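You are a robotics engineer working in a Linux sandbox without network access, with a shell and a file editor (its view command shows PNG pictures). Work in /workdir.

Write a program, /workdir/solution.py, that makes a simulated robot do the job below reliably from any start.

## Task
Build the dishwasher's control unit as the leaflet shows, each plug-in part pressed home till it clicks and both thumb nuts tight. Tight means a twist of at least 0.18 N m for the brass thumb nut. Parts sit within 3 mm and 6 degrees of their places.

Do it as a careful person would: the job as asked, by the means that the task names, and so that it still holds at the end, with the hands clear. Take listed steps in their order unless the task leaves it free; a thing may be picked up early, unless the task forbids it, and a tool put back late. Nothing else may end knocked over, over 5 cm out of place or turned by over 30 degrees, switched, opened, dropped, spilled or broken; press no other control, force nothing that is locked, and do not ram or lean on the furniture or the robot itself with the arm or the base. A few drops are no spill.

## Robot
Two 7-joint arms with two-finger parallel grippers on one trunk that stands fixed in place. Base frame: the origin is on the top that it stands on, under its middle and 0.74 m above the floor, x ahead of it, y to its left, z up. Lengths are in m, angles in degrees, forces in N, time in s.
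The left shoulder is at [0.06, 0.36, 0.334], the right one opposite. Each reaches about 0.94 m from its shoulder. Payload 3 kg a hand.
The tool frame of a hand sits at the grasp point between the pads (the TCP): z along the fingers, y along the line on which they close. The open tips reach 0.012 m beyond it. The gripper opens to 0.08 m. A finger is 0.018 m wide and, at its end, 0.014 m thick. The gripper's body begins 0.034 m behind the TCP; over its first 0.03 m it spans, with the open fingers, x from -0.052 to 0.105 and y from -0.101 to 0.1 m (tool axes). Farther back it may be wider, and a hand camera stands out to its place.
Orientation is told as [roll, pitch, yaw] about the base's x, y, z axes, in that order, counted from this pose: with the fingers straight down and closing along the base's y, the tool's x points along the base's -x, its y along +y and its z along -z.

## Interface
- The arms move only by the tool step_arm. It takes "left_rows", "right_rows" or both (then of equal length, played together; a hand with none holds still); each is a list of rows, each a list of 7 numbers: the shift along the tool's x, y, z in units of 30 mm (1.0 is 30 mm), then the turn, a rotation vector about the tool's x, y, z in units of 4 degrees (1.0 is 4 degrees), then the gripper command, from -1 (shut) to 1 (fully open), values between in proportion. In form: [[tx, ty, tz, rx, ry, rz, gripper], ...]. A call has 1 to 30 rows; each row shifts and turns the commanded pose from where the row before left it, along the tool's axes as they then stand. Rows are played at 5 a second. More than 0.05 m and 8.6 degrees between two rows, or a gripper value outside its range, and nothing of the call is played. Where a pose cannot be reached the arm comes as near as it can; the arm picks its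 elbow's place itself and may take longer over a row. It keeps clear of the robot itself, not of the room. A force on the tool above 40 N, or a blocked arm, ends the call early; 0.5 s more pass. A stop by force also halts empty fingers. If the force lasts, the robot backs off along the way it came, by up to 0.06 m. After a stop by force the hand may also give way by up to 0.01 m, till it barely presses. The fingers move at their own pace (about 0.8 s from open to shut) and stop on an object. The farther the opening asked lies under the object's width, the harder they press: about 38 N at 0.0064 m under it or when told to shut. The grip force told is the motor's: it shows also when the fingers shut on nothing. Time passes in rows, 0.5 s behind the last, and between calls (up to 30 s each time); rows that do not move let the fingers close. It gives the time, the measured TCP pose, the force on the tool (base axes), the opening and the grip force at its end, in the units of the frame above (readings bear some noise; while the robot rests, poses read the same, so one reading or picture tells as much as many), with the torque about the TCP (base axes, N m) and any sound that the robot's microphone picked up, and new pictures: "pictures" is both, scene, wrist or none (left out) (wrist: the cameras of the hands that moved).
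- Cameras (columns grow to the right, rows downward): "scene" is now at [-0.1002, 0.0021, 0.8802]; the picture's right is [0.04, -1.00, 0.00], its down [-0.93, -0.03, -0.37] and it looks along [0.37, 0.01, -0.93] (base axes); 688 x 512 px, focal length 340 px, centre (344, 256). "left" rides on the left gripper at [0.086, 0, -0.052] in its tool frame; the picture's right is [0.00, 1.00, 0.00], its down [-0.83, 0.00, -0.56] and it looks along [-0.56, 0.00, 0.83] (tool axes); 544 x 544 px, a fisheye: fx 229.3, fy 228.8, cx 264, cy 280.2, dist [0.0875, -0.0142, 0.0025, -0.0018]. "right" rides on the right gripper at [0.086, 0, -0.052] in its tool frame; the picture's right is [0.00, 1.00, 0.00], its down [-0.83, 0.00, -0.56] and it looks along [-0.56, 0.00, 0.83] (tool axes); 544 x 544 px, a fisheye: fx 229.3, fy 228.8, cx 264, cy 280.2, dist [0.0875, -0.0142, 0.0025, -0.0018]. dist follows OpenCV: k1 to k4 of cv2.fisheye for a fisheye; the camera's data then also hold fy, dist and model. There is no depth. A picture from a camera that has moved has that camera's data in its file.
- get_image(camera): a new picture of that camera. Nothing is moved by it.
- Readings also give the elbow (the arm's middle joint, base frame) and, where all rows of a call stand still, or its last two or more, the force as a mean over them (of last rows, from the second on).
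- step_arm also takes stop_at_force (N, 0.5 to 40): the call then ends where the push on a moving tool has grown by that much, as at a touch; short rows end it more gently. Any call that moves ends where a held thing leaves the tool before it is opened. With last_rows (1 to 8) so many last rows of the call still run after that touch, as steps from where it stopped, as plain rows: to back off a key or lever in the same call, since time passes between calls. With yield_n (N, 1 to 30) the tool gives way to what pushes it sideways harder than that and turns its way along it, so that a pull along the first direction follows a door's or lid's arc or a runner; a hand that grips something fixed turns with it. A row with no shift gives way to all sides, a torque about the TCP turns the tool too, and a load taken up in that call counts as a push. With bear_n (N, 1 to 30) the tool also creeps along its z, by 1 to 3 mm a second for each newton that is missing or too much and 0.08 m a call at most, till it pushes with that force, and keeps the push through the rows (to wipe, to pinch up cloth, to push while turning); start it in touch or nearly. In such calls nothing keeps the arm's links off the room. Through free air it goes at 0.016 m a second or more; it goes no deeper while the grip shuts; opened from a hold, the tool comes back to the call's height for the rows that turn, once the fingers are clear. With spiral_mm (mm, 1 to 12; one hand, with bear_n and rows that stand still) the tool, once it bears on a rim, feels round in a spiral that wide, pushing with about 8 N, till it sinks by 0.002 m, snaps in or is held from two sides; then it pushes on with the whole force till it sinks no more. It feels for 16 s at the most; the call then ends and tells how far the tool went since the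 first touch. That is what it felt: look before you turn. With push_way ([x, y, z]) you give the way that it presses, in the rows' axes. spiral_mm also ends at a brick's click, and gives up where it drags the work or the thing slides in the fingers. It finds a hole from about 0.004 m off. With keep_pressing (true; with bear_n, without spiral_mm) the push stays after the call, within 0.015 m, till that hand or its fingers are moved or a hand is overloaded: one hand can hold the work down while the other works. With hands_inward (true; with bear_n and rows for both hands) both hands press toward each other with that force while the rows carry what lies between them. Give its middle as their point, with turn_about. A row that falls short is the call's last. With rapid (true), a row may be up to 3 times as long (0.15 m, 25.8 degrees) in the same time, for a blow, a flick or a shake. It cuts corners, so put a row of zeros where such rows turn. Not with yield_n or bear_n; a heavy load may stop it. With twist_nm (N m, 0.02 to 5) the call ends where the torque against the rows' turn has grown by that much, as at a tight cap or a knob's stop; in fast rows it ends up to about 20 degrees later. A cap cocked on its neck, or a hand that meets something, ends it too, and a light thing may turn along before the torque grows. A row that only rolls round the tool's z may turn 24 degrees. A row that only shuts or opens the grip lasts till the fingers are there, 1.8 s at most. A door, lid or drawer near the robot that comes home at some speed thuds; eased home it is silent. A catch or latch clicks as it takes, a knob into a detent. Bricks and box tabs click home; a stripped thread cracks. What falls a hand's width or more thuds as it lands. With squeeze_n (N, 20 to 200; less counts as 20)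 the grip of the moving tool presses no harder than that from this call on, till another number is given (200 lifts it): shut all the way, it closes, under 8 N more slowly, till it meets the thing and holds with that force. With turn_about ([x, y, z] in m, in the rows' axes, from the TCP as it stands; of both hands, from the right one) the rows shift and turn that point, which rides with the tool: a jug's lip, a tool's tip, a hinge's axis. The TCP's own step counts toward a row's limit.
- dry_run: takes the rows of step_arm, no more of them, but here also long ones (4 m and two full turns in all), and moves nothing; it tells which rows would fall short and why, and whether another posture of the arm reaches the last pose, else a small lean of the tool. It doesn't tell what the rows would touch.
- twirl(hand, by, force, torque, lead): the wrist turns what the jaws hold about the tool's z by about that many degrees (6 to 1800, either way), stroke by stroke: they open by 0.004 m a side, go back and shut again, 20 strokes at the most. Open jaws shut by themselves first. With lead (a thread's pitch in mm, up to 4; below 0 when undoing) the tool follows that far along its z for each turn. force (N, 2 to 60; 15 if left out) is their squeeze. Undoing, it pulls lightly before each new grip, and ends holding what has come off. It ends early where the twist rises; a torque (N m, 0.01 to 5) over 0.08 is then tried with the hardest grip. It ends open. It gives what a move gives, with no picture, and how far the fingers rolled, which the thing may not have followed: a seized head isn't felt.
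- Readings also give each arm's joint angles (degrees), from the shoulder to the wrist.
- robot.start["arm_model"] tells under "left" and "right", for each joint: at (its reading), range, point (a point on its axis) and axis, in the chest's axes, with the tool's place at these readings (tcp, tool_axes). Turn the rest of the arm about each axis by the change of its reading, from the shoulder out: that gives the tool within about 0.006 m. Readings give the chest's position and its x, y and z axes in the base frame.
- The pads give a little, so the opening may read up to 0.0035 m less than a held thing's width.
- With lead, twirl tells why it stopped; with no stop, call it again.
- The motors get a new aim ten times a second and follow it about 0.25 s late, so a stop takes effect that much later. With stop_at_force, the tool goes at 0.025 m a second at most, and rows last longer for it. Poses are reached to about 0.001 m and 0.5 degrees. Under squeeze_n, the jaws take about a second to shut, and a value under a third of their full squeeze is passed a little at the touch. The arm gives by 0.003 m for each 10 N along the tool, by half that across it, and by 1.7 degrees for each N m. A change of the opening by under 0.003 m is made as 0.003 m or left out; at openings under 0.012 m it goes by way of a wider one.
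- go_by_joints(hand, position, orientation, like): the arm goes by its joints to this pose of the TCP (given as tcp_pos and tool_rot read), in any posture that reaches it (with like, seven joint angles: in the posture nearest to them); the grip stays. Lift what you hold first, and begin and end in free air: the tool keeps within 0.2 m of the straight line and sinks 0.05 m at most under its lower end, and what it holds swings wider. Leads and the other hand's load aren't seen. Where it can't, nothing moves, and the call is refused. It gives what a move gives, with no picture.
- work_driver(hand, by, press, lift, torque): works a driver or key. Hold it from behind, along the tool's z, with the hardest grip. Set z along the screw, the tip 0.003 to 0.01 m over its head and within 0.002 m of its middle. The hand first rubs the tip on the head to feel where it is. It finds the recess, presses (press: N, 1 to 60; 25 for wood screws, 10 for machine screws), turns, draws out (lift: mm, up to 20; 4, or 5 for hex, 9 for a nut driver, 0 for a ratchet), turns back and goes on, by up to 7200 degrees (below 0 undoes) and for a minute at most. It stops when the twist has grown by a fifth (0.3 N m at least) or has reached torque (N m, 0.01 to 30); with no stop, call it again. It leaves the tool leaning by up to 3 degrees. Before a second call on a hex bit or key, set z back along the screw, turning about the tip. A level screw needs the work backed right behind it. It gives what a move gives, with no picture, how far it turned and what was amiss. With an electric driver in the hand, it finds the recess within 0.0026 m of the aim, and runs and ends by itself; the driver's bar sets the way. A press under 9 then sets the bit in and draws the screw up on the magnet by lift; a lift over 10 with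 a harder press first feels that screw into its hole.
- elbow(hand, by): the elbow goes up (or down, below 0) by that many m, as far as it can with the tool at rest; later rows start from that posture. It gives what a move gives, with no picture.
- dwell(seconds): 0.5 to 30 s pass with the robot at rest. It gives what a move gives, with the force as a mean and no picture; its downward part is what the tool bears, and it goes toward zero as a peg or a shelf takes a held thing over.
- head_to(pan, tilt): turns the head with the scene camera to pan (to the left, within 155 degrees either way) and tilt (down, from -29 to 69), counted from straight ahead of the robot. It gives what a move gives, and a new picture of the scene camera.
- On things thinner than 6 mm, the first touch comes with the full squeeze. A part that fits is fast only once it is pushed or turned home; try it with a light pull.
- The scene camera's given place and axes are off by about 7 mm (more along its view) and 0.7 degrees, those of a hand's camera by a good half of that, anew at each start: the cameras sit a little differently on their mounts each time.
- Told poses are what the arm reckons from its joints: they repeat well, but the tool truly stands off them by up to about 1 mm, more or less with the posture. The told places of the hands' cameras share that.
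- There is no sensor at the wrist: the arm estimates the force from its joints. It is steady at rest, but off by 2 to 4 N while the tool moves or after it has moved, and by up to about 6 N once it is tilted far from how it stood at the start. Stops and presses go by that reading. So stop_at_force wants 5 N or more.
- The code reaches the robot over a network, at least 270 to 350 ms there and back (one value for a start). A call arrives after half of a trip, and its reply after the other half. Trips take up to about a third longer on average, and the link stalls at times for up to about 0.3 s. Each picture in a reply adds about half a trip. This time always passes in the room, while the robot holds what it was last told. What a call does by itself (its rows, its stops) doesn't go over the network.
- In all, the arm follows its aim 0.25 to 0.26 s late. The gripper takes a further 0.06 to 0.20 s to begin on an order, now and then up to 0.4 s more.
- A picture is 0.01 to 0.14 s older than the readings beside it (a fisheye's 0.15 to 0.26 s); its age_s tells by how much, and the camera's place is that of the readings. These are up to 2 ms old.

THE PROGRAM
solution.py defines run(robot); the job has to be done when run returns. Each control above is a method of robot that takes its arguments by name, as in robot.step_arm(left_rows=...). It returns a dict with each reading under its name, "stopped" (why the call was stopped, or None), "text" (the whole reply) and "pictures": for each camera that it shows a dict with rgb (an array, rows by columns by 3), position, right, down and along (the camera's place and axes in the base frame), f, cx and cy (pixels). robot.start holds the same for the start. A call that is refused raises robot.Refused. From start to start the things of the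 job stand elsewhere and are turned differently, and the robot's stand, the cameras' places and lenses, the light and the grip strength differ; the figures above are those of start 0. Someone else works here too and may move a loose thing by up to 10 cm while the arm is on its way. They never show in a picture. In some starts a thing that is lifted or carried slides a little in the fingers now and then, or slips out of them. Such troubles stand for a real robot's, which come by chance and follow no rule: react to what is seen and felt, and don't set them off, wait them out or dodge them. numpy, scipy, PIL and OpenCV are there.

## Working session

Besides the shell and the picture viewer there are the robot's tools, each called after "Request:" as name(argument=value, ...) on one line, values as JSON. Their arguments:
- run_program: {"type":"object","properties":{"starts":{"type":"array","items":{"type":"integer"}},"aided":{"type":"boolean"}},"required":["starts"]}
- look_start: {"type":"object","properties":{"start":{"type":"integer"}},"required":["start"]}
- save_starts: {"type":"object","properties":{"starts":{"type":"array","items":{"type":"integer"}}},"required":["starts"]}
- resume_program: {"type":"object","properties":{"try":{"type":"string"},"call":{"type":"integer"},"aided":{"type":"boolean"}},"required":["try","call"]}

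Start 0 reads:
time_s: 0.0
left_tcp_pos: [0.471, 0.4198, 0.307]
left_tool_rot: [0.0, 0.0, 0.0]
left_force: [0.0, 0.0, 0.0]
left_wrist_torque: [0.0, 0.0, 0.0]
left_grip_width: 0.08
left_grip_force: 0.0
left_joint angles: [-9.1, -21.3, 0.8, 145.0, 0.3, 56.2, -8.6]
left_elbow: [0.023, 0.3531, 0.6581]
right_tcp_pos: [0.6645, -0.0092, 0.3013]
right_tool_rot: [0.0, 0.0, 0.0]
right_force: [0.0, 0.0, 0.0]
right_wrist_torque: [0.0, 0.0, 0.0]
right_grip_width: 0.08
right_grip_force: 0.1
right_joint angles: [26.9, 28.6, 4.0, 83.0, -2.1, 68.5, 31.2]
right_elbow: [0.257, -0.253, 0.5718]
chest position: [-0.0002, 0.0003, 0.334]
chest axes: [[1.0, 0.0004, 0.0], [-0.0004, 1.0, 0.0], [0.0, 0.0, 1.0]]
head pan, tilt: [2.1, 68.1]
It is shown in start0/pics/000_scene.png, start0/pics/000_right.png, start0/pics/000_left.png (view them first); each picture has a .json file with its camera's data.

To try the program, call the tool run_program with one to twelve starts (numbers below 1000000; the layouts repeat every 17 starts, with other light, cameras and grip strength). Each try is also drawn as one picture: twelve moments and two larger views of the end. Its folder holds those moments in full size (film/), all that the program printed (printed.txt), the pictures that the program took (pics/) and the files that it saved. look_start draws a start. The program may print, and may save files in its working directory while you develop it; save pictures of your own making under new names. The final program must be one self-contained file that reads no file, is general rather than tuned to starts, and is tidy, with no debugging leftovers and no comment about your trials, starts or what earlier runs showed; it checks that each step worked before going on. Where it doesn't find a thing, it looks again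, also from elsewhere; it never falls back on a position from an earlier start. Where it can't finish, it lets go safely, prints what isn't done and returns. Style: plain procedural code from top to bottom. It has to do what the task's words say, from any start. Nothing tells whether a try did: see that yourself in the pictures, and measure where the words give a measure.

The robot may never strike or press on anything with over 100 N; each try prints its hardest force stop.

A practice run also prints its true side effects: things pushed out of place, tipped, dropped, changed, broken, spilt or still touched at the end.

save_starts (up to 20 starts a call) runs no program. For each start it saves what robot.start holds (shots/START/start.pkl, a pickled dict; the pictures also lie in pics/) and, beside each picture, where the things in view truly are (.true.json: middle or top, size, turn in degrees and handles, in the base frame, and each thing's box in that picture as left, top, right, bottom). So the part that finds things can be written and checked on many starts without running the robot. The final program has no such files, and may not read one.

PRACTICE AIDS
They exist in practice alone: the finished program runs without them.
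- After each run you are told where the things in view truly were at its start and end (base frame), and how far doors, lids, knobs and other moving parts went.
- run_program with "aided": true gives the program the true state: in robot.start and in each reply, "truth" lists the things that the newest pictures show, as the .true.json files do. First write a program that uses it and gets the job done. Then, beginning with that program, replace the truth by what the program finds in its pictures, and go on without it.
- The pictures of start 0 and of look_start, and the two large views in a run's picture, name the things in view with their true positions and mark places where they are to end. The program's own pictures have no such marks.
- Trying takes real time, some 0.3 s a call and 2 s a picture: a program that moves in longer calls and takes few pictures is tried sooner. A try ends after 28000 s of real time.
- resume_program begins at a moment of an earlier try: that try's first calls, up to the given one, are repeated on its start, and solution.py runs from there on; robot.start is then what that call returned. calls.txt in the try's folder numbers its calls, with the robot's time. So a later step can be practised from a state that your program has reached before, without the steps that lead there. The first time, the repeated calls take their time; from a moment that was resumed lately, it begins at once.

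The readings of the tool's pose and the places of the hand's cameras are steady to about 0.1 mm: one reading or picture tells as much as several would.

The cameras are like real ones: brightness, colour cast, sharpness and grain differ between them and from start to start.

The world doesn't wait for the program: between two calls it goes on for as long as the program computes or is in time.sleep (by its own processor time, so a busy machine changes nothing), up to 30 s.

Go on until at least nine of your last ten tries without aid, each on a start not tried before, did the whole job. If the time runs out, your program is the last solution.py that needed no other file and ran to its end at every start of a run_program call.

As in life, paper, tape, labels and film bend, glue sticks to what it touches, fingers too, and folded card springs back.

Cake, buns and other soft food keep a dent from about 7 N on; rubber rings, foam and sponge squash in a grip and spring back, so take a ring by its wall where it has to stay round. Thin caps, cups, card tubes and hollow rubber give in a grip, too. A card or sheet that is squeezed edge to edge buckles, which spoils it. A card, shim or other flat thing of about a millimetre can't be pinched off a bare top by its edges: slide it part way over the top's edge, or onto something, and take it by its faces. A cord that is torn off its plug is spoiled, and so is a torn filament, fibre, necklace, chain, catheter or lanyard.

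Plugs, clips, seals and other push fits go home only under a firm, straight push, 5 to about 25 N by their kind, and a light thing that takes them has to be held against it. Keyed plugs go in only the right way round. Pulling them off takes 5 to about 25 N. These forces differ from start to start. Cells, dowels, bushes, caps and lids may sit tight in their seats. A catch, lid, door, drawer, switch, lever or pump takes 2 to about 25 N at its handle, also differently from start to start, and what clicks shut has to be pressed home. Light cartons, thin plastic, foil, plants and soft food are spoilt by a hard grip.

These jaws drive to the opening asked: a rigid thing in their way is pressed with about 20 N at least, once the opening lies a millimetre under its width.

```bash
cd /workdir; ls -laR . | head -50; cat start0/pics/*.json
```

```text
.:
total 16
drwxr-xr-x  4 agent agent 4096 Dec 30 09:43 .
drwxr-xr-x 22 root  root  4096 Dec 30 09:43 ..
drwxr-xr-x  2 agent agent 4096 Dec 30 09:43 pics
drwxr-xr-x  3 agent agent 4096 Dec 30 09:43 start0

./pics:
total 8
drwxr-xr-x 2 agent agent 4096 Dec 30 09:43 .
drwxr-xr-x 4 agent agent 4096 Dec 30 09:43 ..

./start0:
total 12
drwxr-xr-x 3 agent agent 4096 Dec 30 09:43 .
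drwxr-xr-x 4 agent agent 4096 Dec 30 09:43 ..
drwxr-xr-x 2 agent agent 4096 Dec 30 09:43 pics

./start0/pics:
total 1364
drwxr-xr-x 2 agent agent   4096 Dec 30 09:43 .
drwxr-xr-x 3 agent agent   4096 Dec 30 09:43 ..
-rw-r--r-- 1 agent agent    273 Jan  1  1970 000_left.json
-rw-r--r-- 1 agent agent 348259 Jan  1  1970 000_left.png
-rw-r--r-- 1 agent agent    268 Jan  1  1970 000_right.json
-rw-r--r-- 1 agent agent 459357 Jan  1  1970 000_right.png
-rw-r--r-- 1 agent agent    199 Jan  1  1970 000_scene.json
-rw-r--r-- 1 agent agent 558702 Jan  1  1970 000_scene.png
{"position": [0.3838, 0.4199, 0.3591], "right": [-0.0001, 1.0, 0.0003], "down": [0.8263, -0.0001, 0.5633], "along": [0.5633, 0.0002, -0.8263], "f": 229.3, "cx": 264.0, "cy": 280.2, "fy": 228.8, "dist": [0.0875, -0.0142, 0.0025, -0.0018], "model": "fisheye", "age_s": 0.154}{"position": [0.578, -0.0095, 0.3534], "right": [-0.0007, 1.0, -0.0], "down": [0.8264, 0.0005, 0.563], "along": [0.563, 0.0004, -0.8264], "f": 229.3, "cx": 264.0, "cy": 280.2, "fy": 228.8, "dist": [0.0875, -0.0142, 0.0025, -0.0018], "model": "fisheye", "age_s": 0.206}{"position": [-0.1002, 0.0021, 0.8802], "right": [0.0374, -0.9993, 0.0], "down": [-0.9273, -0.0347, -0.3727], "along": [0.3725, 0.0139, -0.9279], "f": 340.0, "cx": 344.0, "cy": 256.0, "age_s": 0.033}
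```

View /workdir/start0/pics/000_scene.png

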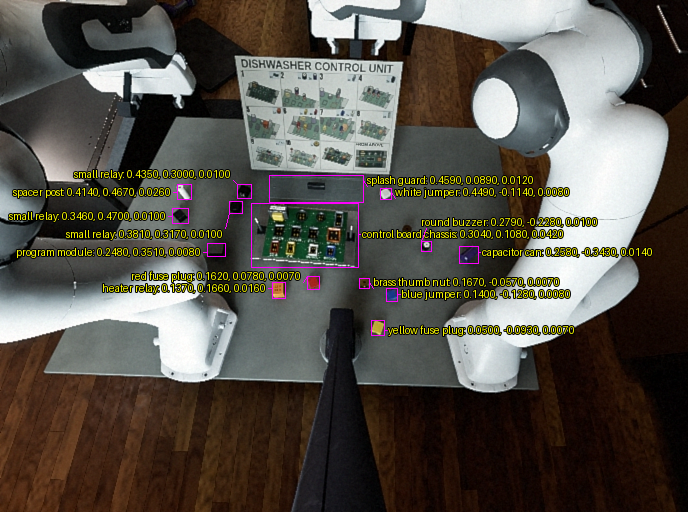

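View /workdir/start0/pics/000_right.png

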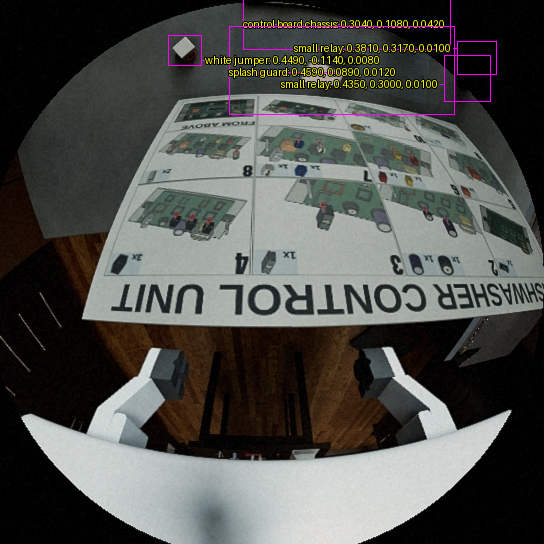

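View /workdir/start0/pics/000_left.png

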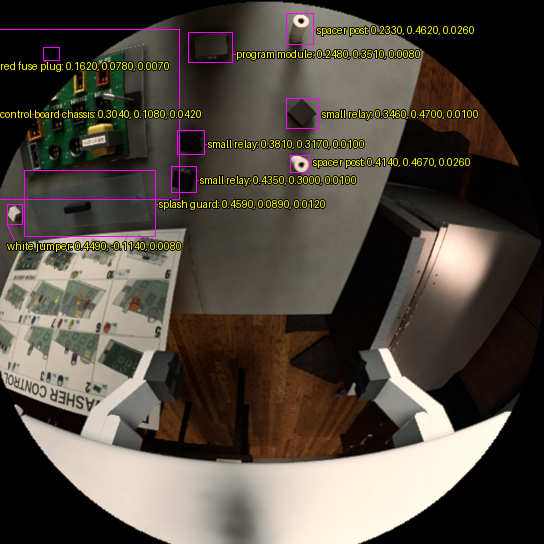

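Request:
save_starts(starts=[0,1,2,3,4,5,6,7,8,9,10,11,12,13,14,15,16])

```text
shots/0: start.pkl, pics/000_scene.true.json, pics/000_right.true.json, pics/000_left.true.json
shots/1: start.pkl, pics/000_scene.true.json, pics/000_right.true.json, pics/000_left.true.json
shots/2: start.pkl, pics/000_scene.true.json, pics/000_right.true.json, pics/000_left.true.json
shots/3: start.pkl, pics/000_scene.true.json, pics/000_right.true.json, pics/000_left.true.json
shots/4: start.pkl, pics/000_scene.true.json, pics/000_right.true.json, pics/000_left.true.json
shots/5: start.pkl, pics/000_scene.true.json, pics/000_right.true.json, pics/000_left.true.json
shots/6: start.pkl, pics/000_scene.true.json, pics/000_right.true.json, pics/000_left.true.json
shots/7: start.pkl, pics/000_scene.true.json, pics/000_right.true.json, pics/000_left.true.json
shots/8: start.pkl, pics/000_scene.true.json, pics/000_right.true.json, pics/000_left.true.json
shots/9: start.pkl, pics/000_scene.true.json, pics/000_right.true.json, pics/000_left.true.json
shots/10: start.pkl, pics/000_scene.true.json, pics/000_right.true.json, pics/000_left.true.json
shots/11: start.pkl, pics/000_scene.true.json, pics/000_right.true.json, pics/000_left.true.json
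shots/12: start.pkl, pics/000_scene.true.json, pics/000_right.true.json, pics/000_left.true.json
shots/13: start.pkl, pics/000_scene.true.json, pics/000_right.true.json, pics/000_left.true.json
shots/14: start.pkl, pics/000_scene.true.json, pics/000_right.true.json, pics/000_left.true.json
shots/15: start.pkl, pics/000_scene.true.json, pics/000_right.true.json, pics/000_left.true.json
shots/16: start.pkl, pics/000_scene.true.json, pics/000_right.true.json, pics/000_left.true.json
```

```bash
cd /workdir; nproc; free -g; python3 -c "
import sys,numpy,scipy,cv2,PIL;print(sys.version,numpy.__version__,scipy.__version__,cv2.__version__,PIL.__version__)"; pip list 2>/dev/null | head -80
```

```text
2
               total        used        free      shared  buff/cache   available
Mem:               3           0           3           0           0           3
Swap:              0           0           0
3.13.15 (main, Aug  5 2026, 12:25:43) [GCC 15.3.0] 2.3.5 1.16.1 4.12.0 12.3.0
```

```bash
cd /workdir; ls -R shots/0; cat shots/0/pics/000_scene.true.json; python3 -c "
import pickle
s=pickle.load(open('shots/0/start.pkl','rb'))
for k,v in s.items():
    if k=='pictures':
        for c,p in v.items(): print(c,{a:(b if a!='rgb' else b.shape) for a,b in p.items()})
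    else: print(k,':',v)
"; which gcc cc g++ clang
```

```text
shots/0:
pics
start.pkl

shots/0/pics:
000_left.json
000_left.png
000_left.true.json
000_right.json
000_right.png
000_right.true.json
000_scene.json
000_scene.png
000_scene.true.json
{"time_s": 0.0, "things": [{"name": "control board chassis", "centre": [0.304, 0.108, 0.042], "size": [0.284, 0.17, 0.084], "yaw": -93.0, "tilt": 0, "foot_top_z": [0.0, 0.084], "box": [251, 203, 358, 267]}, {"name": "spacer post", "centre": [0.233, 0.462, 0.026], "size": [0.018, 0.017, 0.052], "yaw": -50.0, "tilt": 0, "foot_top_z": [0.0, 0.052]}, {"name": "spacer post", "centre": [0.414, 0.467, 0.026], "size": [0.018, 0.017, 0.052], "yaw": 55.0, "tilt": 0, "foot_top_z": [0.0, 0.052], "box": [177, 184, 191, 199]}, {"name": "splash guard", "centre": [0.459, 0.089, 0.012], "size": [0.28, 0.08, 0.024], "yaw": -90.0, "tilt": 0, "foot_top_z": [0.0, 0.024], "box": [269, 175, 363, 202]}, {"name": "small relay", "centre": [0.346, 0.47, 0.01], "size": [0.02, 0.028, 0.027], "yaw": -43.0, "tilt": 90, "foot_top_z": [0.0, 0.02], "box": [172, 208, 188, 223]}, {"name": "small relay", "centre": [0.435, 0.3, 0.01], "size": [0.02, 0.028, 0.027], "yaw": -18.0, "tilt": 90, "foot_top_z": [0.0, 0.02], "box": [237, 184, 251, 198]}, {"name": "small relay", "centre": [0.381, 0.317, 0.01], "size": [0.02, 0.028, 0.027], "yaw": -95.0, "tilt": 90, "foot_top_z": [0.0, 0.02], "box": [229, 201, 242, 213]}, {"name": "heater relay", "centre": [0.137, 0.166, 0.016], "size": [0.028, 0.032, 0.031], "yaw": -84.0, "tilt": 0, "foot_top_z": [0.0, 0.031], "box": [272, 282, 285, 298]}, {"name": "red fuse plug", "centre": [0.162, 0.078, 0.007], "size": [0.013, 0.028, 0.025], "yaw": 114.0, "tilt": 90, "foot_top_z": [0.0, 0.013], "box": [307, 276, 319, 289]}, {"name": "yellow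 fuse plug", "centre": [0.05, -0.093, 0.007], "size": [0.013, 0.028, 0.025], "yaw": -110.0, "tilt": 90, "foot_top_z": [0.0, 0.013], "box": [371, 320, 384, 335]}, {"name": "white jumper", "centre": [0.449, -0.114, 0.008], "size": [0.015, 0.023, 0.031], "yaw": 35.0, "tilt": 90, "foot_top_z": [0.0, 0.015], "box": [380, 188, 391, 199]}, {"name": "blue jumper", "centre": [0.14, -0.128, 0.008], "size": [0.015, 0.023, 0.031], "yaw": 18.0, "tilt": 90, "foot_top_z": [0.0, 0.015], "box": [386, 288, 397, 301]}, {"name": "program module", "centre": [0.248, 0.351, 0.008], "size": [0.016, 0.042, 0.032], "yaw": -178.0, "tilt": 90, "foot_top_z": [0.0, 0.016], "box": [207, 243, 225, 256]}, {"name": "capacitor can", "centre": [0.258, -0.343, 0.014], "size": [0.028, 0.028, 0.044], "yaw": 131.0, "tilt": 90, "foot_top_z": [0.0, 0.028], "box": [459, 246, 478, 263]}, {"name": "round buzzer", "centre": [0.279, -0.228, 0.01], "size": [0.022, 0.022, 0.02], "yaw": 9.0, "tilt": 0, "foot_top_z": [0.0, 0.02], "box": [421, 241, 431, 251]}, {"name": "brass thumb nut", "centre": [0.167, -0.057, 0.007], "size": [0.026, 0.025, 0.013], "yaw": -56.0, "tilt": 0, "foot_top_z": [0.0, 0.013], "box": [359, 278, 369, 288]}]}stopped : None
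text : time_s: 0.0
left_tcp_pos: [0.471, 0.4198, 0.307]
left_tool_rot: [0.0, 0.0, 0.0]
left_force: [0.0, 0.0, 0.0]
left_wrist_torque: [0.0, 0.0, 0.0]
left_grip_width: 0.08
left_grip_force: 0.0
left_joint angles: [-9.1, -21.3, 0.8, 145.0, 0.3, 56.2, -8.6]
left_elbow: [0.023, 0.3531, 0.6581]
right_tcp_pos: [0.6645, -0.0092, 0.3013]
right_tool_rot: [0.0, 0.0, 0.0]
right_force: [0.0, 0.0, 0.0]
right_wrist_torque: [0.0, 0.0, 0.0]
right_grip_width: 0.08
right_grip_force: 0.1
right_joint angles: [26.9, 28.6, 4.0, 83.0, -2.1, 68.5, 31.2]
right_elbow: [0.257, -0.253, 0.5718]
chest position: [-0.0002, 0.0003, 0.334]
chest axes: [[1.0, 0.0004, 0.0], [-0.0004, 1.0, 0.0], [0.0, 0.0, 1.0]]
head pan, tilt: [2.1, 68.1]
time_s : 0.0
left_tcp_pos : [0.471, 0.4198, 0.307]
left_tool_rot : [0.0, 0.0, 0.0]
left_force : [0.0, 0.0, 0.0]
left_wrist_torque : [0.0, 0.0, 0.0]
left_grip_width : 0.08
left_grip_force : 0.0
left_joint angles : [-9.1, -21.3, 0.8, 145.0, 0.3, 56.2, -8.6]
left_elbow : [0.023, 0.3531, 0.6581]
right_tcp_pos : [0.6645, -0.0092, 0.3013]
right_tool_rot : [0.0, 0.0, 0.0]
right_force : [0.0, 0.0, 0.0]
right_wrist_torque : [0.0, 0.0, 0.0]
right_grip_width : 0.08
right_grip_force : 0.1
right_joint angles : [26.9, 28.6, 4.0, 83.0, -2.1, 68.5, 31.2]
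right_elbow : [0.257, -0.253, 0.5718]
chest position : [-0.0002, 0.0003, 0.334]
chest axes : [[1.0, 0.0004, 0.0], [-0.0004, 1.0, 0.0], [0.0, 0.0, 1.0]]
head pan, tilt : [2.1, 68.1]
scene {'position': array([-0.1002,  0.0021,  0.8802]), 'right': array([ 0.0374, -0.9993,  0.    ]), 'down': array([-0.9273, -0.0347, -0.3727]), 'along': array([ 0.3725,  0.0139, -0.9279]), 'f': 340.0, 'cx': 344.0, 'cy': 256.0, 'age_s': 0.033, 'rgb': (512, 688, 3)}
right {'position': array([ 0.578 , -0.0095,  0.3534]), 'right': array([-7.e-04,  1.e+00, -0.e+00]), 'down': array([8.264e-01, 5.000e-04, 5.630e-01]), 'along': array([ 5.630e-01,  4.000e-04, -8.264e-01]), 'f': 229.3, 'cx': 264.0, 'cy': 280.2, 'fy': 228.8, 'dist': array([ 0.0875, -0.0142,  0.0025, -0.0018]), 'model': 'fisheye', 'age_s': 0.206, 'rgb': (544, 544, 3)}
left {'position': array([0.3838, 0.4199, 0.3591]), 'right': array([-1.e-04,  1.e+00,  3.e-04]), 'down': array([ 8.263e-01, -1.000e-04,  5.633e-01]), 'along': array([ 5.633e-01,  2.000e-04, -8.263e-01]), 'f': 229.3, 'cx': 264.0, 'cy': 280.2, 'fy': 228.8, 'dist': array([ 0.0875, -0.0142,  0.0025, -0.0018]), 'model': 'fisheye', 'age_s': 0.154, 'rgb': (544, 544, 3)}
arm_model : {'left': {'at': [-9.07, -21.29, 0.79, 145.02, 0.34, 56.23, -8.55], 'range': [[-164.0, 164.0], [-99.0, 99.0], [-164.0, 164.0], [6.0, 174.0], [-164.0, 164.0], [-33.0, 179.0], [-209.0, 119.0]], 'point': [[0.06, 0.36, 0.0], [0.06, 0.36, 0.0], [-0.0533, 0.3419, 0.2945], [0.0228, 0.3529, 0.3244], [0.384, 0.4066, 0.1798], [0.384, 0.4066, 0.1798], [0.4711, 0.4196, 0.0729]], 'axis': [[0.0, 0.0, -1.0], [-0.1577, 0.9875, 0.0], [0.3586, 0.0573, -0.9317], [-0.145, 0.9894, 0.005], [-0.8225, -0.1233, 0.5552], [-0.1482, 0.989, 0.0001], [-0.0008, -0.0003, 1.0]], 'slides': [False, False, False, False, False, False, False],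 'tcp': [0.4712, 0.4197, -0.0271], 'tool_axes': [[-1.0, 0.0005, -0.0008], [0.0005, 1.0, 0.0003], [0.0008, 0.0003, -1.0]]}, 'right': {'at': [26.95, 28.59, 4.03, 82.96, -2.08, 68.5, 31.23], 'range': [[-164.0, 164.0], [-99.0, 99.0], [-164.0, 164.0], [6.0, 174.0], [-164.0, 164.0], [-33.0, 179.0], [-209.0, 119.0]], 'point': [[0.06, -0.36, 0.0], [0.06, -0.36, 0.0], [0.1948, -0.2915, 0.2775], [0.2566, -0.2536, 0.2381], [0.5894, -0.0551, 0.1742], [0.5894, -0.0551, 0.1742], [0.6647, -0.0094, 0.0672]], 'axis': [[0.0, 0.0, 1.0], [-0.4532, 0.8914, 0.0], [0.4266, 0.2169, 0.8781], [-0.5071, 0.8613, 0.0336], [0.7956, 0.4827, -0.3662], [-0.5187, 0.8549, -0.0001], [0.0004, 0.0001, -1.0]], 'slides': [False, False, False, False, False, False, False], 'tcp': [0.6648, -0.0094, -0.0328], 'tool_axes': [[-1.0, -0.0003, -0.0004], [-0.0003, 1.0, 0.0001], [0.0004, 0.0001, -1.0]]}}which: no gcc in (/usr/local/sbin:/usr/local/bin:/usr/sbin:/usr/bin:/sbin:/bin)
which: no cc in (/usr/local/sbin:/usr/local/bin:/usr/sbin:/usr/bin:/sbin:/bin)
which: no g++ in (/usr/local/sbin:/usr/local/bin:/usr/sbin:/usr/bin:/sbin:/bin)
which: no clang in (/usr/local/sbin:/usr/local/bin:/usr/sbin:/usr/bin:/sbin:/bin)
```

```bash
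cd /workdir; mkdir -p v; cat > crop.py <<'E'
import sys
from PIL import Image
p,x0,y0,x1,y1,s=sys.argv[1],*map(int,sys.argv[2:7])
o=sys.argv[7] if len(sys.argv)>7 else 'v/c.png'
im=Image.open(p).crop((x0,y0,x1,y1)); im=im.resize((im.width*s,im.height*s),Image.LANCZOS)
if len(sys.argv)>8: im=im.rotate(int(sys.argv[8]),expand=True)
im.save(o)
E
python3 crop.py shots/0/pics/000_scene.png 160 40 500 350 4 v/a.png;python3 crop.py shots/0/pics/000_right.png 60 80 544 340 3 v/b.png 180
python3 - <<'E'
import json,glob
for s in range(17):
    d={}
    for c in ['scene','left','right']:
        for t in json.load(open(f'shots/{s}/pics/000_{c}.true.json'))['things']:
            d[(t['name'],tuple(t['centre']))]=t
    print('---',s,len(d))
    for k,t in sorted(d.items()): print('  %-22s'%t['name'],t['centre'],t['size'],t['yaw'],t['tilt'])
E
```

```text
--- 0 16
  blue jumper            [0.14, -0.128, 0.008] [0.015, 0.023, 0.031] 18.0 90
  brass thumb nut        [0.167, -0.057, 0.007] [0.026, 0.025, 0.013] -56.0 0
  capacitor can          [0.258, -0.343, 0.014] [0.028, 0.028, 0.044] 131.0 90
  control board chassis  [0.304, 0.108, 0.042] [0.284, 0.17, 0.084] -93.0 0
  heater relay           [0.137, 0.166, 0.016] [0.028, 0.032, 0.031] -84.0 0
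  program module         [0.248, 0.351, 0.008] [0.016, 0.042, 0.032] -178.0 90
  red fuse plug          [0.162, 0.078, 0.007] [0.013, 0.028, 0.025] 114.0 90
  round buzzer           [0.279, -0.228, 0.01] [0.022, 0.022, 0.02] 9.0 0
  small relay            [0.346, 0.47, 0.01] [0.02, 0.028, 0.027] -43.0 90
  small relay            [0.381, 0.317, 0.01] [0.02, 0.028, 0.027] -95.0 90
  small relay            [0.435, 0.3, 0.01] [0.02, 0.028, 0.027] -18.0 90
  spacer post            [0.233, 0.462, 0.026] [0.018, 0.017, 0.052] -50.0 0
  spacer post            [0.414, 0.467, 0.026] [0.018, 0.017, 0.052] 55.0 0
  splash guard           [0.459, 0.089, 0.012] [0.28, 0.08, 0.024] -90.0 0
  white jumper           [0.449, -0.114, 0.008] [0.015, 0.023, 0.031] 35.0 90
  yellow fuse plug       [0.05, -0.093, 0.007] [0.013, 0.028, 0.025] -110.0 90
--- 1 16
  blue jumper            [0.362, -0.291, 0.008] [0.015, 0.023, 0.031] 122.0 90
  brass thumb nut        [0.402, -0.223, 0.007] [0.026, 0.025, 0.013] 164.0 0
  brass thumb nut        [0.494, -0.272, 0.007] [0.026, 0.025, 0.013] -80.0 0
  control board chassis  [0.298, -0.002, 0.042] [0.284, 0.17, 0.084] 96.0 0
  heater relay           [0.082, 0.182, 0.016] [0.028, 0.032, 0.031] -86.0 0
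  program module         [0.391, 0.19, 0.008] [0.016, 0.042, 0.032] 83.0 90
  red fuse plug          [0.177, -0.3, 0.007] [0.013, 0.028, 0.025] 29.0 90
  round buzzer           [0.457, -0.373, 0.01] [0.022, 0.022, 0.02] -11.0 0
  small relay            [0.086, 0.002, 0.01] [0.02, 0.028, 0.027] 34.0 90
  small relay            [0.168, -0.024, 0.01] [0.02, 0.028, 0.027] 96.0 90
  small relay            [0.467, 0.191, 0.01] [0.02, 0.028, 0.027] -78.0 90
  spacer post            [0.349, 0.237, 0.026] [0.018, 0.017, 0.052] 155.0 0
  spacer post            [0.423, 0.27, 0.026] [0.018, 0.017, 0.052] -23.0 0
  splash guard           [0.46, -0.026, 0.012] [0.28, 0.08, 0.024] -91.0 0
  white jumper           [0.212, -0.221, 0.008] [0.015, 0.023, 0.031] 68.0 90
  yellow fuse plug       [0.415, -0.311, 0.007] [0.013, 0.028, 0.025] -62.0 90
--- 2 16
  blue jumper            [0.287, -0.085, 0.008] [0.015, 0.023, 0.031] 143.0 90
  brass thumb nut        [0.501, -0.275, 0.007] [0.026, 0.025, 0.013] 166.0 0
  capacitor can          [0.299, -0.234, 0.014] [0.028, 0.028, 0.044] 125.0 90
  control board chassis  [0.233, 0.064, 0.042] [0.284, 0.17, 0.084] -2.0 0
  heater relay           [0.295, 0.312, 0.016] [0.028, 0.032, 0.031] 28.0 0
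  program module         [0.379, 0.308, 0.008] [0.016, 0.042, 0.032] -156.0 90
  red fuse plug          [0.344, -0.08, 0.007] [0.013, 0.028, 0.025] 128.0 90
  round buzzer           [0.311, -0.292, 0.01] [0.022, 0.022, 0.02] -21.0 0
  small relay            [0.023, 0.183, 0.01] [0.02, 0.028, 0.027] 97.0 90
  small relay            [0.228, 0.256, 0.01] [0.02, 0.028, 0.027] -88.0 90
  small relay            [0.334, 0.496, 0.01] [0.02, 0.028, 0.027] 115.0 90
  spacer post            [0.4, 0.219, 0.026] [0.018, 0.017, 0.052] 42.0 0
  spacer post            [0.453, 0.295, 0.026] [0.018, 0.017, 0.052] 5.0 0
  splash guard           [0.449, -0.013, 0.012] [0.28, 0.08, 0.024] -96.0 0
  white jumper           [0.172, -0.234, 0.008] [0.015, 0.023, 0.031] -74.0 90
  yellow fuse plug       [0.408, -0.205, 0.007] [0.013, 0.028, 0.025] 174.0 90
--- 3 16
  blue jumper            [0.138, -0.114, 0.008] [0.015, 0.023, 0.031] -149.0 90
  brass thumb nut        [0.255, -0.486, 0.007] [0.026, 0.025, 0.013] -28.0 0
  capacitor can          [0.267, -0.328, 0.014] [0.028, 0.028, 0.044] 123.0 90
  control board chassis  [0.281, 0.025, 0.042] [0.284, 0.17, 0.084] -90.0 0
  heater relay           [0.482, 0.272, 0.016] [0.028, 0.032, 0.031] -143.0 0
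  program module         [0.269, 0.432, 0.008] [0.016, 0.042, 0.032] 23.0 90
  red fuse plug          [0.159, -0.165, 0.007] [0.013, 0.028, 0.025] -72.0 90
  round buzzer           [0.477, -0.264, 0.01] [0.022, 0.022, 0.02] 73.0 0
  small relay            [0.158, 0.2, 0.01] [0.02, 0.028, 0.027] 137.0 90
  small relay            [0.331, 0.245, 0.01] [0.02, 0.028, 0.027] 98.0 90
  small relay            [0.377, 0.318, 0.01] [0.02, 0.028, 0.027] -84.0 90
  spacer post            [0.2, 0.282, 0.026] [0.018, 0.017, 0.052] 118.0 0
  spacer post            [0.392, 0.26, 0.026] [0.018, 0.017, 0.052] -90.0 0
  splash guard           [0.45, -0.067, 0.012] [0.28, 0.08, 0.024] -84.0 0
  white jumper           [0.422, -0.242, 0.008] [0.015, 0.023, 0.031] 19.0 90
  yellow fuse plug       [0.247, -0.196, 0.007] [0.013, 0.028, 0.025] -62.0 90
--- 4 16
  blue jumper            [0.232, -0.143, 0.008] [0.015, 0.023, 0.031] 4.0 90
  brass thumb nut        [0.131, 0.088, 0.007] [0.026, 0.025, 0.013] 128.0 0
  capacitor can          [0.123, -0.002, 0.014] [0.028, 0.028, 0.044] -6.0 90
  control board chassis  [0.305, 0.08, 0.042] [0.284, 0.17, 0.084] -90.0 0
  heater relay           [0.463, 0.262, 0.016] [0.028, 0.032, 0.031] 80.0 0
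  program module         [0.193, 0.271, 0.008] [0.016, 0.042, 0.032] 147.0 90
  red fuse plug          [0.181, -0.091, 0.007] [0.013, 0.028, 0.025] 47.0 90
  round buzzer           [0.323, -0.207, 0.01] [0.022, 0.022, 0.02] 46.0 0
  small relay            [0.303, 0.321, 0.01] [0.02, 0.028, 0.027] 7.0 90
  small relay            [0.325, 0.413, 0.01] [0.02, 0.028, 0.027] -134.0 90
  small relay            [0.403, 0.392, 0.01] [0.02, 0.028, 0.027] 90.0 90
  spacer post            [0.162, 0.15, 0.026] [0.018, 0.017, 0.052] 37.0 0
  spacer post            [0.223, 0.498, 0.026] [0.018, 0.017, 0.052] -111.0 0
  splash guard           [0.452, 0.056, 0.012] [0.28, 0.08, 0.024] -90.0 0
  white jumper           [0.147, -0.227, 0.008] [0.015, 0.023, 0.031] -49.0 90
  yellow fuse plug       [0.373, -0.184, 0.007] [0.013, 0.028, 0.025] 83.0 90
--- 5 16
  blue jumper            [0.404, -0.1, 0.008] [0.015, 0.023, 0.031] 134.0 90
  brass thumb nut        [0.306, -0.237, 0.007] [0.026, 0.025, 0.013] -128.0 0
  brass thumb nut        [0.371, -0.297, 0.007] [0.026, 0.025, 0.013] -149.0 0
  capacitor can          [0.235, -0.235, 0.014] [0.028, 0.028, 0.044] -2.0 90
  control board chassis  [0.305, 0.08, 0.042] [0.284, 0.17, 0.084] -90.0 0
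  heater relay           [0.454, 0.386, 0.016] [0.028, 0.032, 0.031] 146.0 0
  program module         [0.388, 0.396, 0.008] [0.016, 0.042, 0.032] -44.0 90
  red fuse plug          [0.124, 0.1, 0.007] [0.013, 0.028, 0.025] -77.0 90
  round buzzer           [0.149, -0.058, 0.01] [0.022, 0.022, 0.02] -101.0 0
  small relay            [0.156, 0.162, 0.01] [0.02, 0.028, 0.027] -81.0 90
  small relay            [0.287, 0.308, 0.01] [0.02, 0.028, 0.027] -45.0 90
  small relay            [0.351, 0.307, 0.01] [0.02, 0.028, 0.027] 151.0 90
  spacer post            [0.084, 0.217, 0.026] [0.018, 0.017, 0.052] 12.0 0
  splash guard           [0.465, 0.08, 0.012] [0.28, 0.08, 0.024] -89.0 0
  white jumper           [0.254, -0.341, 0.008] [0.015, 0.023, 0.031] -174.0 90
  yellow fuse plug       [0.054, -0.219, 0.007] [0.013, 0.028, 0.025] 106.0 90
--- 6 16
  blue jumper            [0.194, -0.067, 0.008] [0.015, 0.023, 0.031] -42.0 90
  brass thumb nut        [0.296, -0.123, 0.007] [0.026, 0.025, 0.013] 134.0 0
  capacitor can          [0.17, -0.274, 0.014] [0.028, 0.028, 0.044] -59.0 90
  control board chassis  [0.241, 0.156, 0.042] [0.284, 0.17, 0.084] 2.0 0
  heater relay           [0.296, 0.394, 0.016] [0.028, 0.032, 0.031] -92.0 0
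  program module         [0.501, 0.362, 0.008] [0.016, 0.042, 0.032] 94.0 90
  red fuse plug          [0.32, -0.35, 0.007] [0.013, 0.028, 0.025] 179.0 90
  round buzzer           [0.316, -0.001, 0.01] [0.022, 0.022, 0.02] 51.0 0
  small relay            [0.37, 0.505, 0.01] [0.02, 0.028, 0.027] -29.0 90
  small relay            [0.433, 0.306, 0.01] [0.02, 0.028, 0.027] -120.0 90
  small relay            [0.461, 0.188, 0.01] [0.02, 0.028, 0.027] 92.0 90
  spacer post            [0.171, 0.354, 0.026] [0.018, 0.017, 0.052] -166.0 0
  spacer post            [0.358, 0.398, 0.026] [0.018, 0.017, 0.052] 82.0 0
  splash guard           [0.465, 0.0, 0.012] [0.28, 0.08, 0.024] -91.0 0
  white jumper           [0.252, -0.28, 0.008] [0.015, 0.023, 0.031] 109.0 90
  yellow fuse plug       [0.223, -0.168, 0.007] [0.013, 0.028, 0.025] -14.0 90
--- 7 16
  blue jumper            [0.497, -0.293, 0.008] [0.015, 0.023, 0.031] -114.0 90
  brass thumb nut        [0.453, -0.402, 0.007] [0.026, 0.025, 0.013] -65.0 0
  capacitor can          [0.351, -0.183, 0.014] [0.028, 0.028, 0.044] 2.0 90
  control board chassis  [0.18, 0.012, 0.042] [0.284, 0.17, 0.084] -78.0 0
  heater relay           [0.426, 0.189, 0.016] [0.028, 0.032, 0.031] 20.0 0
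  program module         [0.275, 0.322, 0.008] [0.016, 0.042, 0.032] 103.0 90
  red fuse plug          [0.337, -0.114, 0.007] [0.013, 0.028, 0.025] 33.0 90
  round buzzer           [0.233, -0.177, 0.01] [0.022, 0.022, 0.02] 50.0 0
  small relay            [0.226, 0.229, 0.01] [0.02, 0.028, 0.027] -109.0 90
  small relay            [0.356, 0.183, 0.01] [0.02, 0.028, 0.027] -107.0 90
  small relay            [0.446, 0.377, 0.01] [0.02, 0.028, 0.027] 81.0 90
  spacer post            [0.34, 0.322, 0.026] [0.018, 0.017, 0.052] 117.0 0
  spacer post            [0.389, 0.274, 0.026] [0.018, 0.017, 0.052] 64.0 0
  splash guard           [0.448, -0.027, 0.012] [0.28, 0.08, 0.024] -92.0 0
  white jumper           [0.143, -0.277, 0.008] [0.015, 0.023, 0.031] 161.0 90
  yellow fuse plug       [0.339, -0.307, 0.007] [0.013, 0.028, 0.025] 172.0 90
--- 8 16
  blue jumper            [0.172, -0.119, 0.008] [0.015, 0.023, 0.031] 157.0 90
  brass thumb nut        [0.316, -0.275, 0.007] [0.026, 0.025, 0.013] 57.0 0
  capacitor can          [0.081, -0.218, 0.014] [0.028, 0.028, 0.044] 78.0 90
  control board chassis  [0.308, -0.044, 0.042] [0.284, 0.17, 0.084] -88.0 0
  heater relay           [0.222, 0.138, 0.016] [0.028, 0.032, 0.031] 68.0 0
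  program module         [0.325, 0.214, 0.008] [0.016, 0.042, 0.032] -53.0 90
  red fuse plug          [0.19, -0.247, 0.007] [0.013, 0.028, 0.025] 90.0 90
  round buzzer           [0.166, -0.33, 0.01] [0.022, 0.022, 0.02] 161.0 0
  small relay            [0.242, 0.251, 0.01] [0.02, 0.028, 0.027] 168.0 90
  small relay            [0.264, 0.363, 0.01] [0.02, 0.028, 0.027] 48.0 90
  small relay            [0.42, 0.325, 0.01] [0.02, 0.028, 0.027] 79.0 90
  spacer post            [0.125, 0.097, 0.026] [0.018, 0.017, 0.052] -134.0 0
  spacer post            [0.473, 0.219, 0.026] [0.018, 0.017, 0.052] 120.0 0
  splash guard           [0.465, -0.02, 0.012] [0.28, 0.08, 0.024] -89.0 0
  white jumper           [0.374, -0.29, 0.008] [0.015, 0.023, 0.031] 25.0 90
  yellow fuse plug       [0.435, -0.341, 0.007] [0.013, 0.028, 0.025] -20.0 90
--- 9 16
  blue jumper            [0.163, -0.219, 0.008] [0.015, 0.023, 0.031] 136.0 90
  brass thumb nut        [0.485, -0.251, 0.007] [0.026, 0.025, 0.013] -9.0 0
  capacitor can          [0.314, -0.147, 0.014] [0.028, 0.028, 0.044] 51.0 90
  control board chassis  [0.305, 0.08, 0.042] [0.284, 0.17, 0.084] -90.0 0
  control unit leaflet   [0.614, 0.08, 0.133] [0.42, 0.193, 0.265] -90.0 0
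  heater relay           [0.292, 0.442, 0.016] [0.028, 0.032, 0.031] -53.0 0
  program module         [0.541, 0.381, 0.008] [0.016, 0.042, 0.032] -67.0 90
  red fuse plug          [0.31, -0.362, 0.007] [0.013, 0.028, 0.025] -172.0 90
  round buzzer           [0.267, -0.218, 0.01] [0.022, 0.022, 0.02] -33.0 0
  small relay            [0.317, 0.305, 0.01] [0.02, 0.028, 0.027] -13.0 90
  small relay            [0.327, 0.381, 0.01] [0.02, 0.028, 0.027] -97.0 90
  small relay            [0.4, 0.481, 0.01] [0.02, 0.028, 0.027] -70.0 90
  spacer post            [0.254, 0.355, 0.026] [0.018, 0.017, 0.052] 131.0 0
  spacer post            [0.453, 0.194, 0.026] [0.018, 0.017, 0.052] -31.0 0
  splash guard           [0.456, 0.007, 0.012] [0.28, 0.08, 0.024] -93.0 0
  white jumper           [0.321, -0.281, 0.008] [0.015, 0.023, 0.031] 91.0 90
--- 10 14
  brass thumb nut        [0.498, -0.347, 0.007] [0.026, 0.025, 0.013] 119.0 0
  capacitor can          [0.403, -0.207, 0.014] [0.028, 0.028, 0.044] 13.0 90
  control board chassis  [0.3, 0.003, 0.042] [0.284, 0.17, 0.084] -85.0 0
  control unit leaflet   [0.614, -0.02, 0.133] [0.42, 0.193, 0.265] -90.0 0
  heater relay           [0.32, 0.214, 0.016] [0.028, 0.032, 0.031] 97.0 0
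  program module         [0.467, 0.255, 0.008] [0.016, 0.042, 0.032] -40.0 90
  red fuse plug          [0.304, -0.217, 0.007] [0.013, 0.028, 0.025] 129.0 90
  round buzzer           [0.465, -0.245, 0.01] [0.022, 0.022, 0.02] 17.0 0
  small relay            [0.36, 0.384, 0.01] [0.02, 0.028, 0.027] 11.0 90
  spacer post            [0.303, 0.279, 0.026] [0.018, 0.017, 0.052] 176.0 0
  spacer post            [0.312, 0.387, 0.026] [0.018, 0.017, 0.052] 44.0 0
  splash guard           [0.456, -0.018, 0.012] [0.28, 0.08, 0.024] -90.0 0
  white jumper           [0.244, -0.404, 0.008] [0.015, 0.023, 0.031] 64.0 90
  yellow fuse plug       [0.352, -0.495, 0.007] [0.013, 0.028, 0.025] -41.0 90
--- 11 16
  blue jumper            [0.338, -0.132, 0.008] [0.015, 0.023, 0.031] 25.0 90
  brass thumb nut        [0.4, -0.384, 0.007] [0.026, 0.025, 0.013] -146.0 0
  capacitor can          [0.41, -0.283, 0.014] [0.028, 0.028, 0.044] 9.0 90
  control board chassis  [0.185, -0.04, 0.042] [0.284, 0.17, 0.084] -81.0 0
  heater relay           [0.331, 0.071, 0.016] [0.028, 0.032, 0.031] 101.0 0
  program module         [0.477, 0.207, 0.008] [0.016, 0.042, 0.032] 175.0 90
  red fuse plug          [0.139, -0.239, 0.007] [0.013, 0.028, 0.025] -164.0 90
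  round buzzer           [0.28, -0.294, 0.01] [0.022, 0.022, 0.02] 127.0 0
  small relay            [0.271, 0.228, 0.01] [0.02, 0.028, 0.027] -74.0 90
  small relay            [0.424, 0.172, 0.01] [0.02, 0.028, 0.027] -28.0 90
  small relay            [0.458, 0.308, 0.01] [0.02, 0.028, 0.027] -122.0 90
  spacer post            [0.309, 0.301, 0.026] [0.018, 0.017, 0.052] -152.0 0
  spacer post            [0.366, 0.134, 0.026] [0.018, 0.017, 0.052] -151.0 0
  splash guard           [0.465, -0.02, 0.012] [0.28, 0.08, 0.024] -89.0 0
  white jumper           [0.321, -0.349, 0.008] [0.015, 0.023, 0.031] -1.0 90
  yellow fuse plug       [0.286, -0.403, 0.007] [0.013, 0.028, 0.025] 42.0 90
--- 12 16
  blue jumper            [0.362, -0.325, 0.008] [0.015, 0.023, 0.031] 16.0 90
  brass thumb nut        [0.339, -0.239, 0.007] [0.026, 0.025, 0.013] -109.0 0
  capacitor can          [0.143, -0.087, 0.014] [0.028, 0.028, 0.044] -75.0 90
  control board chassis  [0.297, -0.014, 0.042] [0.284, 0.17, 0.084] -91.0 0
  heater relay           [0.481, 0.295, 0.016] [0.028, 0.032, 0.031] -139.0 0
  program module         [0.299, 0.221, 0.008] [0.016, 0.042, 0.032] -85.0 90
  red fuse plug          [0.236, -0.251, 0.007] [0.013, 0.028, 0.025] -27.0 90
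  round buzzer           [0.184, -0.193, 0.01] [0.022, 0.022, 0.02] 133.0 0
  small relay            [0.243, 0.421, 0.01] [0.02, 0.028, 0.027] -69.0 90
  small relay            [0.406, 0.437, 0.01] [0.02, 0.028, 0.027] -123.0 90
  small relay            [0.441, 0.169, 0.01] [0.02, 0.028, 0.027] -79.0 90
  spacer post            [0.353, 0.232, 0.026] [0.018, 0.017, 0.052] 11.0 0
  spacer post            [0.437, 0.234, 0.026] [0.018, 0.017, 0.052] 148.0 0
  splash guard           [0.458, -0.024, 0.012] [0.28, 0.08, 0.024] -92.0 0
  white jumper           [0.398, -0.25, 0.008] [0.015, 0.023, 0.031] -48.0 90
  yellow fuse plug       [0.494, -0.309, 0.007] [0.013, 0.028, 0.025] 122.0 90
--- 13 16
  blue jumper            [0.316, -0.234, 0.008] [0.015, 0.023, 0.031] -3.0 90
  brass thumb nut        [0.224, -0.464, 0.007] [0.026, 0.025, 0.013] -33.0 0
  brass thumb nut        [0.257, -0.4, 0.007] [0.026, 0.025, 0.013] 67.0 0
  capacitor can          [0.439, -0.335, 0.014] [0.028, 0.028, 0.044] 80.0 90
  control board chassis  [0.283, -0.045, 0.042] [0.284, 0.17, 0.084] -91.0 0
  heater relay           [0.342, 0.264, 0.016] [0.028, 0.032, 0.031] 120.0 0
  program module         [0.177, 0.137, 0.008] [0.016, 0.042, 0.032] -71.0 90
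  red fuse plug          [0.384, -0.242, 0.007] [0.013, 0.028, 0.025] 126.0 90
  small relay            [0.046, 0.074, 0.01] [0.02, 0.028, 0.027] 27.0 90
  small relay            [0.249, 0.254, 0.01] [0.02, 0.028, 0.027] 166.0 90
  small relay            [0.358, 0.194, 0.01] [0.02, 0.028, 0.027] 129.0 90
  spacer post            [0.25, 0.345, 0.026] [0.018, 0.017, 0.052] 6.0 0
  spacer post            [0.288, 0.18, 0.026] [0.018, 0.017, 0.052] -110.0 0
  splash guard           [0.465, -0.02, 0.012] [0.28, 0.08, 0.024] -89.0 0
  white jumper           [0.235, -0.258, 0.008] [0.015, 0.023, 0.031] 24.0 90
  yellow fuse plug       [0.121, -0.161, 0.007] [0.013, 0.028, 0.025] -40.0 90
--- 14 16
  blue jumper            [0.175, -0.075, 0.008] [0.015, 0.023, 0.031] -41.0 90
  brass thumb nut        [0.441, -0.282, 0.007] [0.026, 0.025, 0.013] -91.0 0
  capacitor can          [0.301, -0.362, 0.014] [0.028, 0.028, 0.044] 100.0 90
  control board chassis  [0.305, -0.07, 0.042] [0.284, 0.17, 0.084] -90.0 0
  heater relay           [0.093, -0.065, 0.016] [0.028, 0.032, 0.031] 45.0 0
  program module         [0.247, 0.369, 0.008] [0.016, 0.042, 0.032] -12.0 90
  red fuse plug          [0.321, -0.272, 0.007] [0.013, 0.028, 0.025] 10.0 90
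  round buzzer           [0.373, -0.383, 0.01] [0.022, 0.022, 0.02] 158.0 0
  small relay            [0.123, 0.078, 0.01] [0.02, 0.028, 0.027] -28.0 90
  small relay            [0.131, 0.205, 0.01] [0.02, 0.028, 0.027] 87.0 90
  small relay            [0.507, 0.253, 0.01] [0.02, 0.028, 0.027] 103.0 90
  spacer post            [0.191, 0.1, 0.026] [0.018, 0.017, 0.052] -74.0 0
  spacer post            [0.339, 0.218, 0.026] [0.018, 0.017, 0.052] 107.0 0
  splash guard           [0.456, -0.099, 0.012] [0.28, 0.08, 0.024] -88.0 0
  white jumper           [0.134, -0.006, 0.008] [0.015, 0.023, 0.031] 120.0 90
  yellow fuse plug       [0.108, -0.129, 0.007] [0.013, 0.028, 0.025] -94.0 90
--- 15 16
  blue jumper            [0.402, -0.239, 0.008] [0.015, 0.023, 0.031] 71.0 90
  brass thumb nut        [0.315, -0.187, 0.007] [0.026, 0.025, 0.013] -72.0 0
  capacitor can          [0.128, -0.042, 0.014] [0.028, 0.028, 0.044] -157.0 90
  control board chassis  [0.321, -0.001, 0.042] [0.284, 0.17, 0.084] -89.0 0
  heater relay           [0.176, 0.068, 0.016] [0.028, 0.032, 0.031] 122.0 0
  program module         [0.474, 0.287, 0.008] [0.016, 0.042, 0.032] 179.0 90
  red fuse plug          [0.35, -0.305, 0.007] [0.013, 0.028, 0.025] -116.0 90
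  round buzzer           [0.246, -0.332, 0.01] [0.022, 0.022, 0.02] -157.0 0
  small relay            [0.273, 0.361, 0.01] [0.02, 0.028, 0.027] 111.0 90
  small relay            [0.306, 0.302, 0.01] [0.02, 0.028, 0.027] -169.0 90
  small relay            [0.395, 0.188, 0.01] [0.02, 0.028, 0.027] 70.0 90
  spacer post            [0.153, 0.199, 0.026] [0.018, 0.017, 0.052] 119.0 0
  spacer post            [0.399, 0.403, 0.026] [0.018, 0.017, 0.052] 140.0 0
  splash guard           [0.465, -0.02, 0.012] [0.28, 0.08, 0.024] -89.0 0
  white jumper           [0.204, -0.187, 0.008] [0.015, 0.023, 0.031] -13.0 90
  yellow fuse plug       [0.16, -0.138, 0.007] [0.013, 0.028, 0.025] 144.0 90
--- 16 16
  blue jumper            [0.468, -0.097, 0.008] [0.015, 0.023, 0.031] 66.0 90
  brass thumb nut        [0.429, -0.199, 0.007] [0.026, 0.025, 0.013] 12.0 0
  capacitor can          [0.493, -0.277, 0.014] [0.028, 0.028, 0.044] 121.0 90
  control board chassis  [0.223, -0.063, 0.042] [0.284, 0.17, 0.084] 137.0 0
  heater relay           [0.073, 0.047, 0.016] [0.028, 0.032, 0.031] 29.0 0
  program module         [0.068, 0.183, 0.008] [0.016, 0.042, 0.032] 100.0 90
  red fuse plug          [0.306, -0.322, 0.007] [0.013, 0.028, 0.025] -140.0 90
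  round buzzer           [0.481, -0.441, 0.01] [0.022, 0.022, 0.02] -26.0 0
  small relay            [0.001, 0.167, 0.01] [0.02, 0.028, 0.027] 143.0 90
  small relay            [0.024, 0.096, 0.01] [0.02, 0.028, 0.027] 20.0 90
  small relay            [0.184, 0.186, 0.01] [0.02, 0.028, 0.027] 27.0 90
  spacer post            [-0.091, -0.038, 0.026] [0.018, 0.017, 0.052] -43.0 0
  spacer post            [-0.082, 0.199, 0.026] [0.018, 0.017, 0.052] -163.0 0
  splash guard           [0.343, 0.032, 0.012] [0.28, 0.08, 0.024] -44.0 0
  white jumper           [0.138, -0.228, 0.008] [0.015, 0.023, 0.031] 33.0 90
  yellow fuse plug       [0.575, -0.101, 0.007] [0.013, 0.028, 0.025] -92.0 90
```

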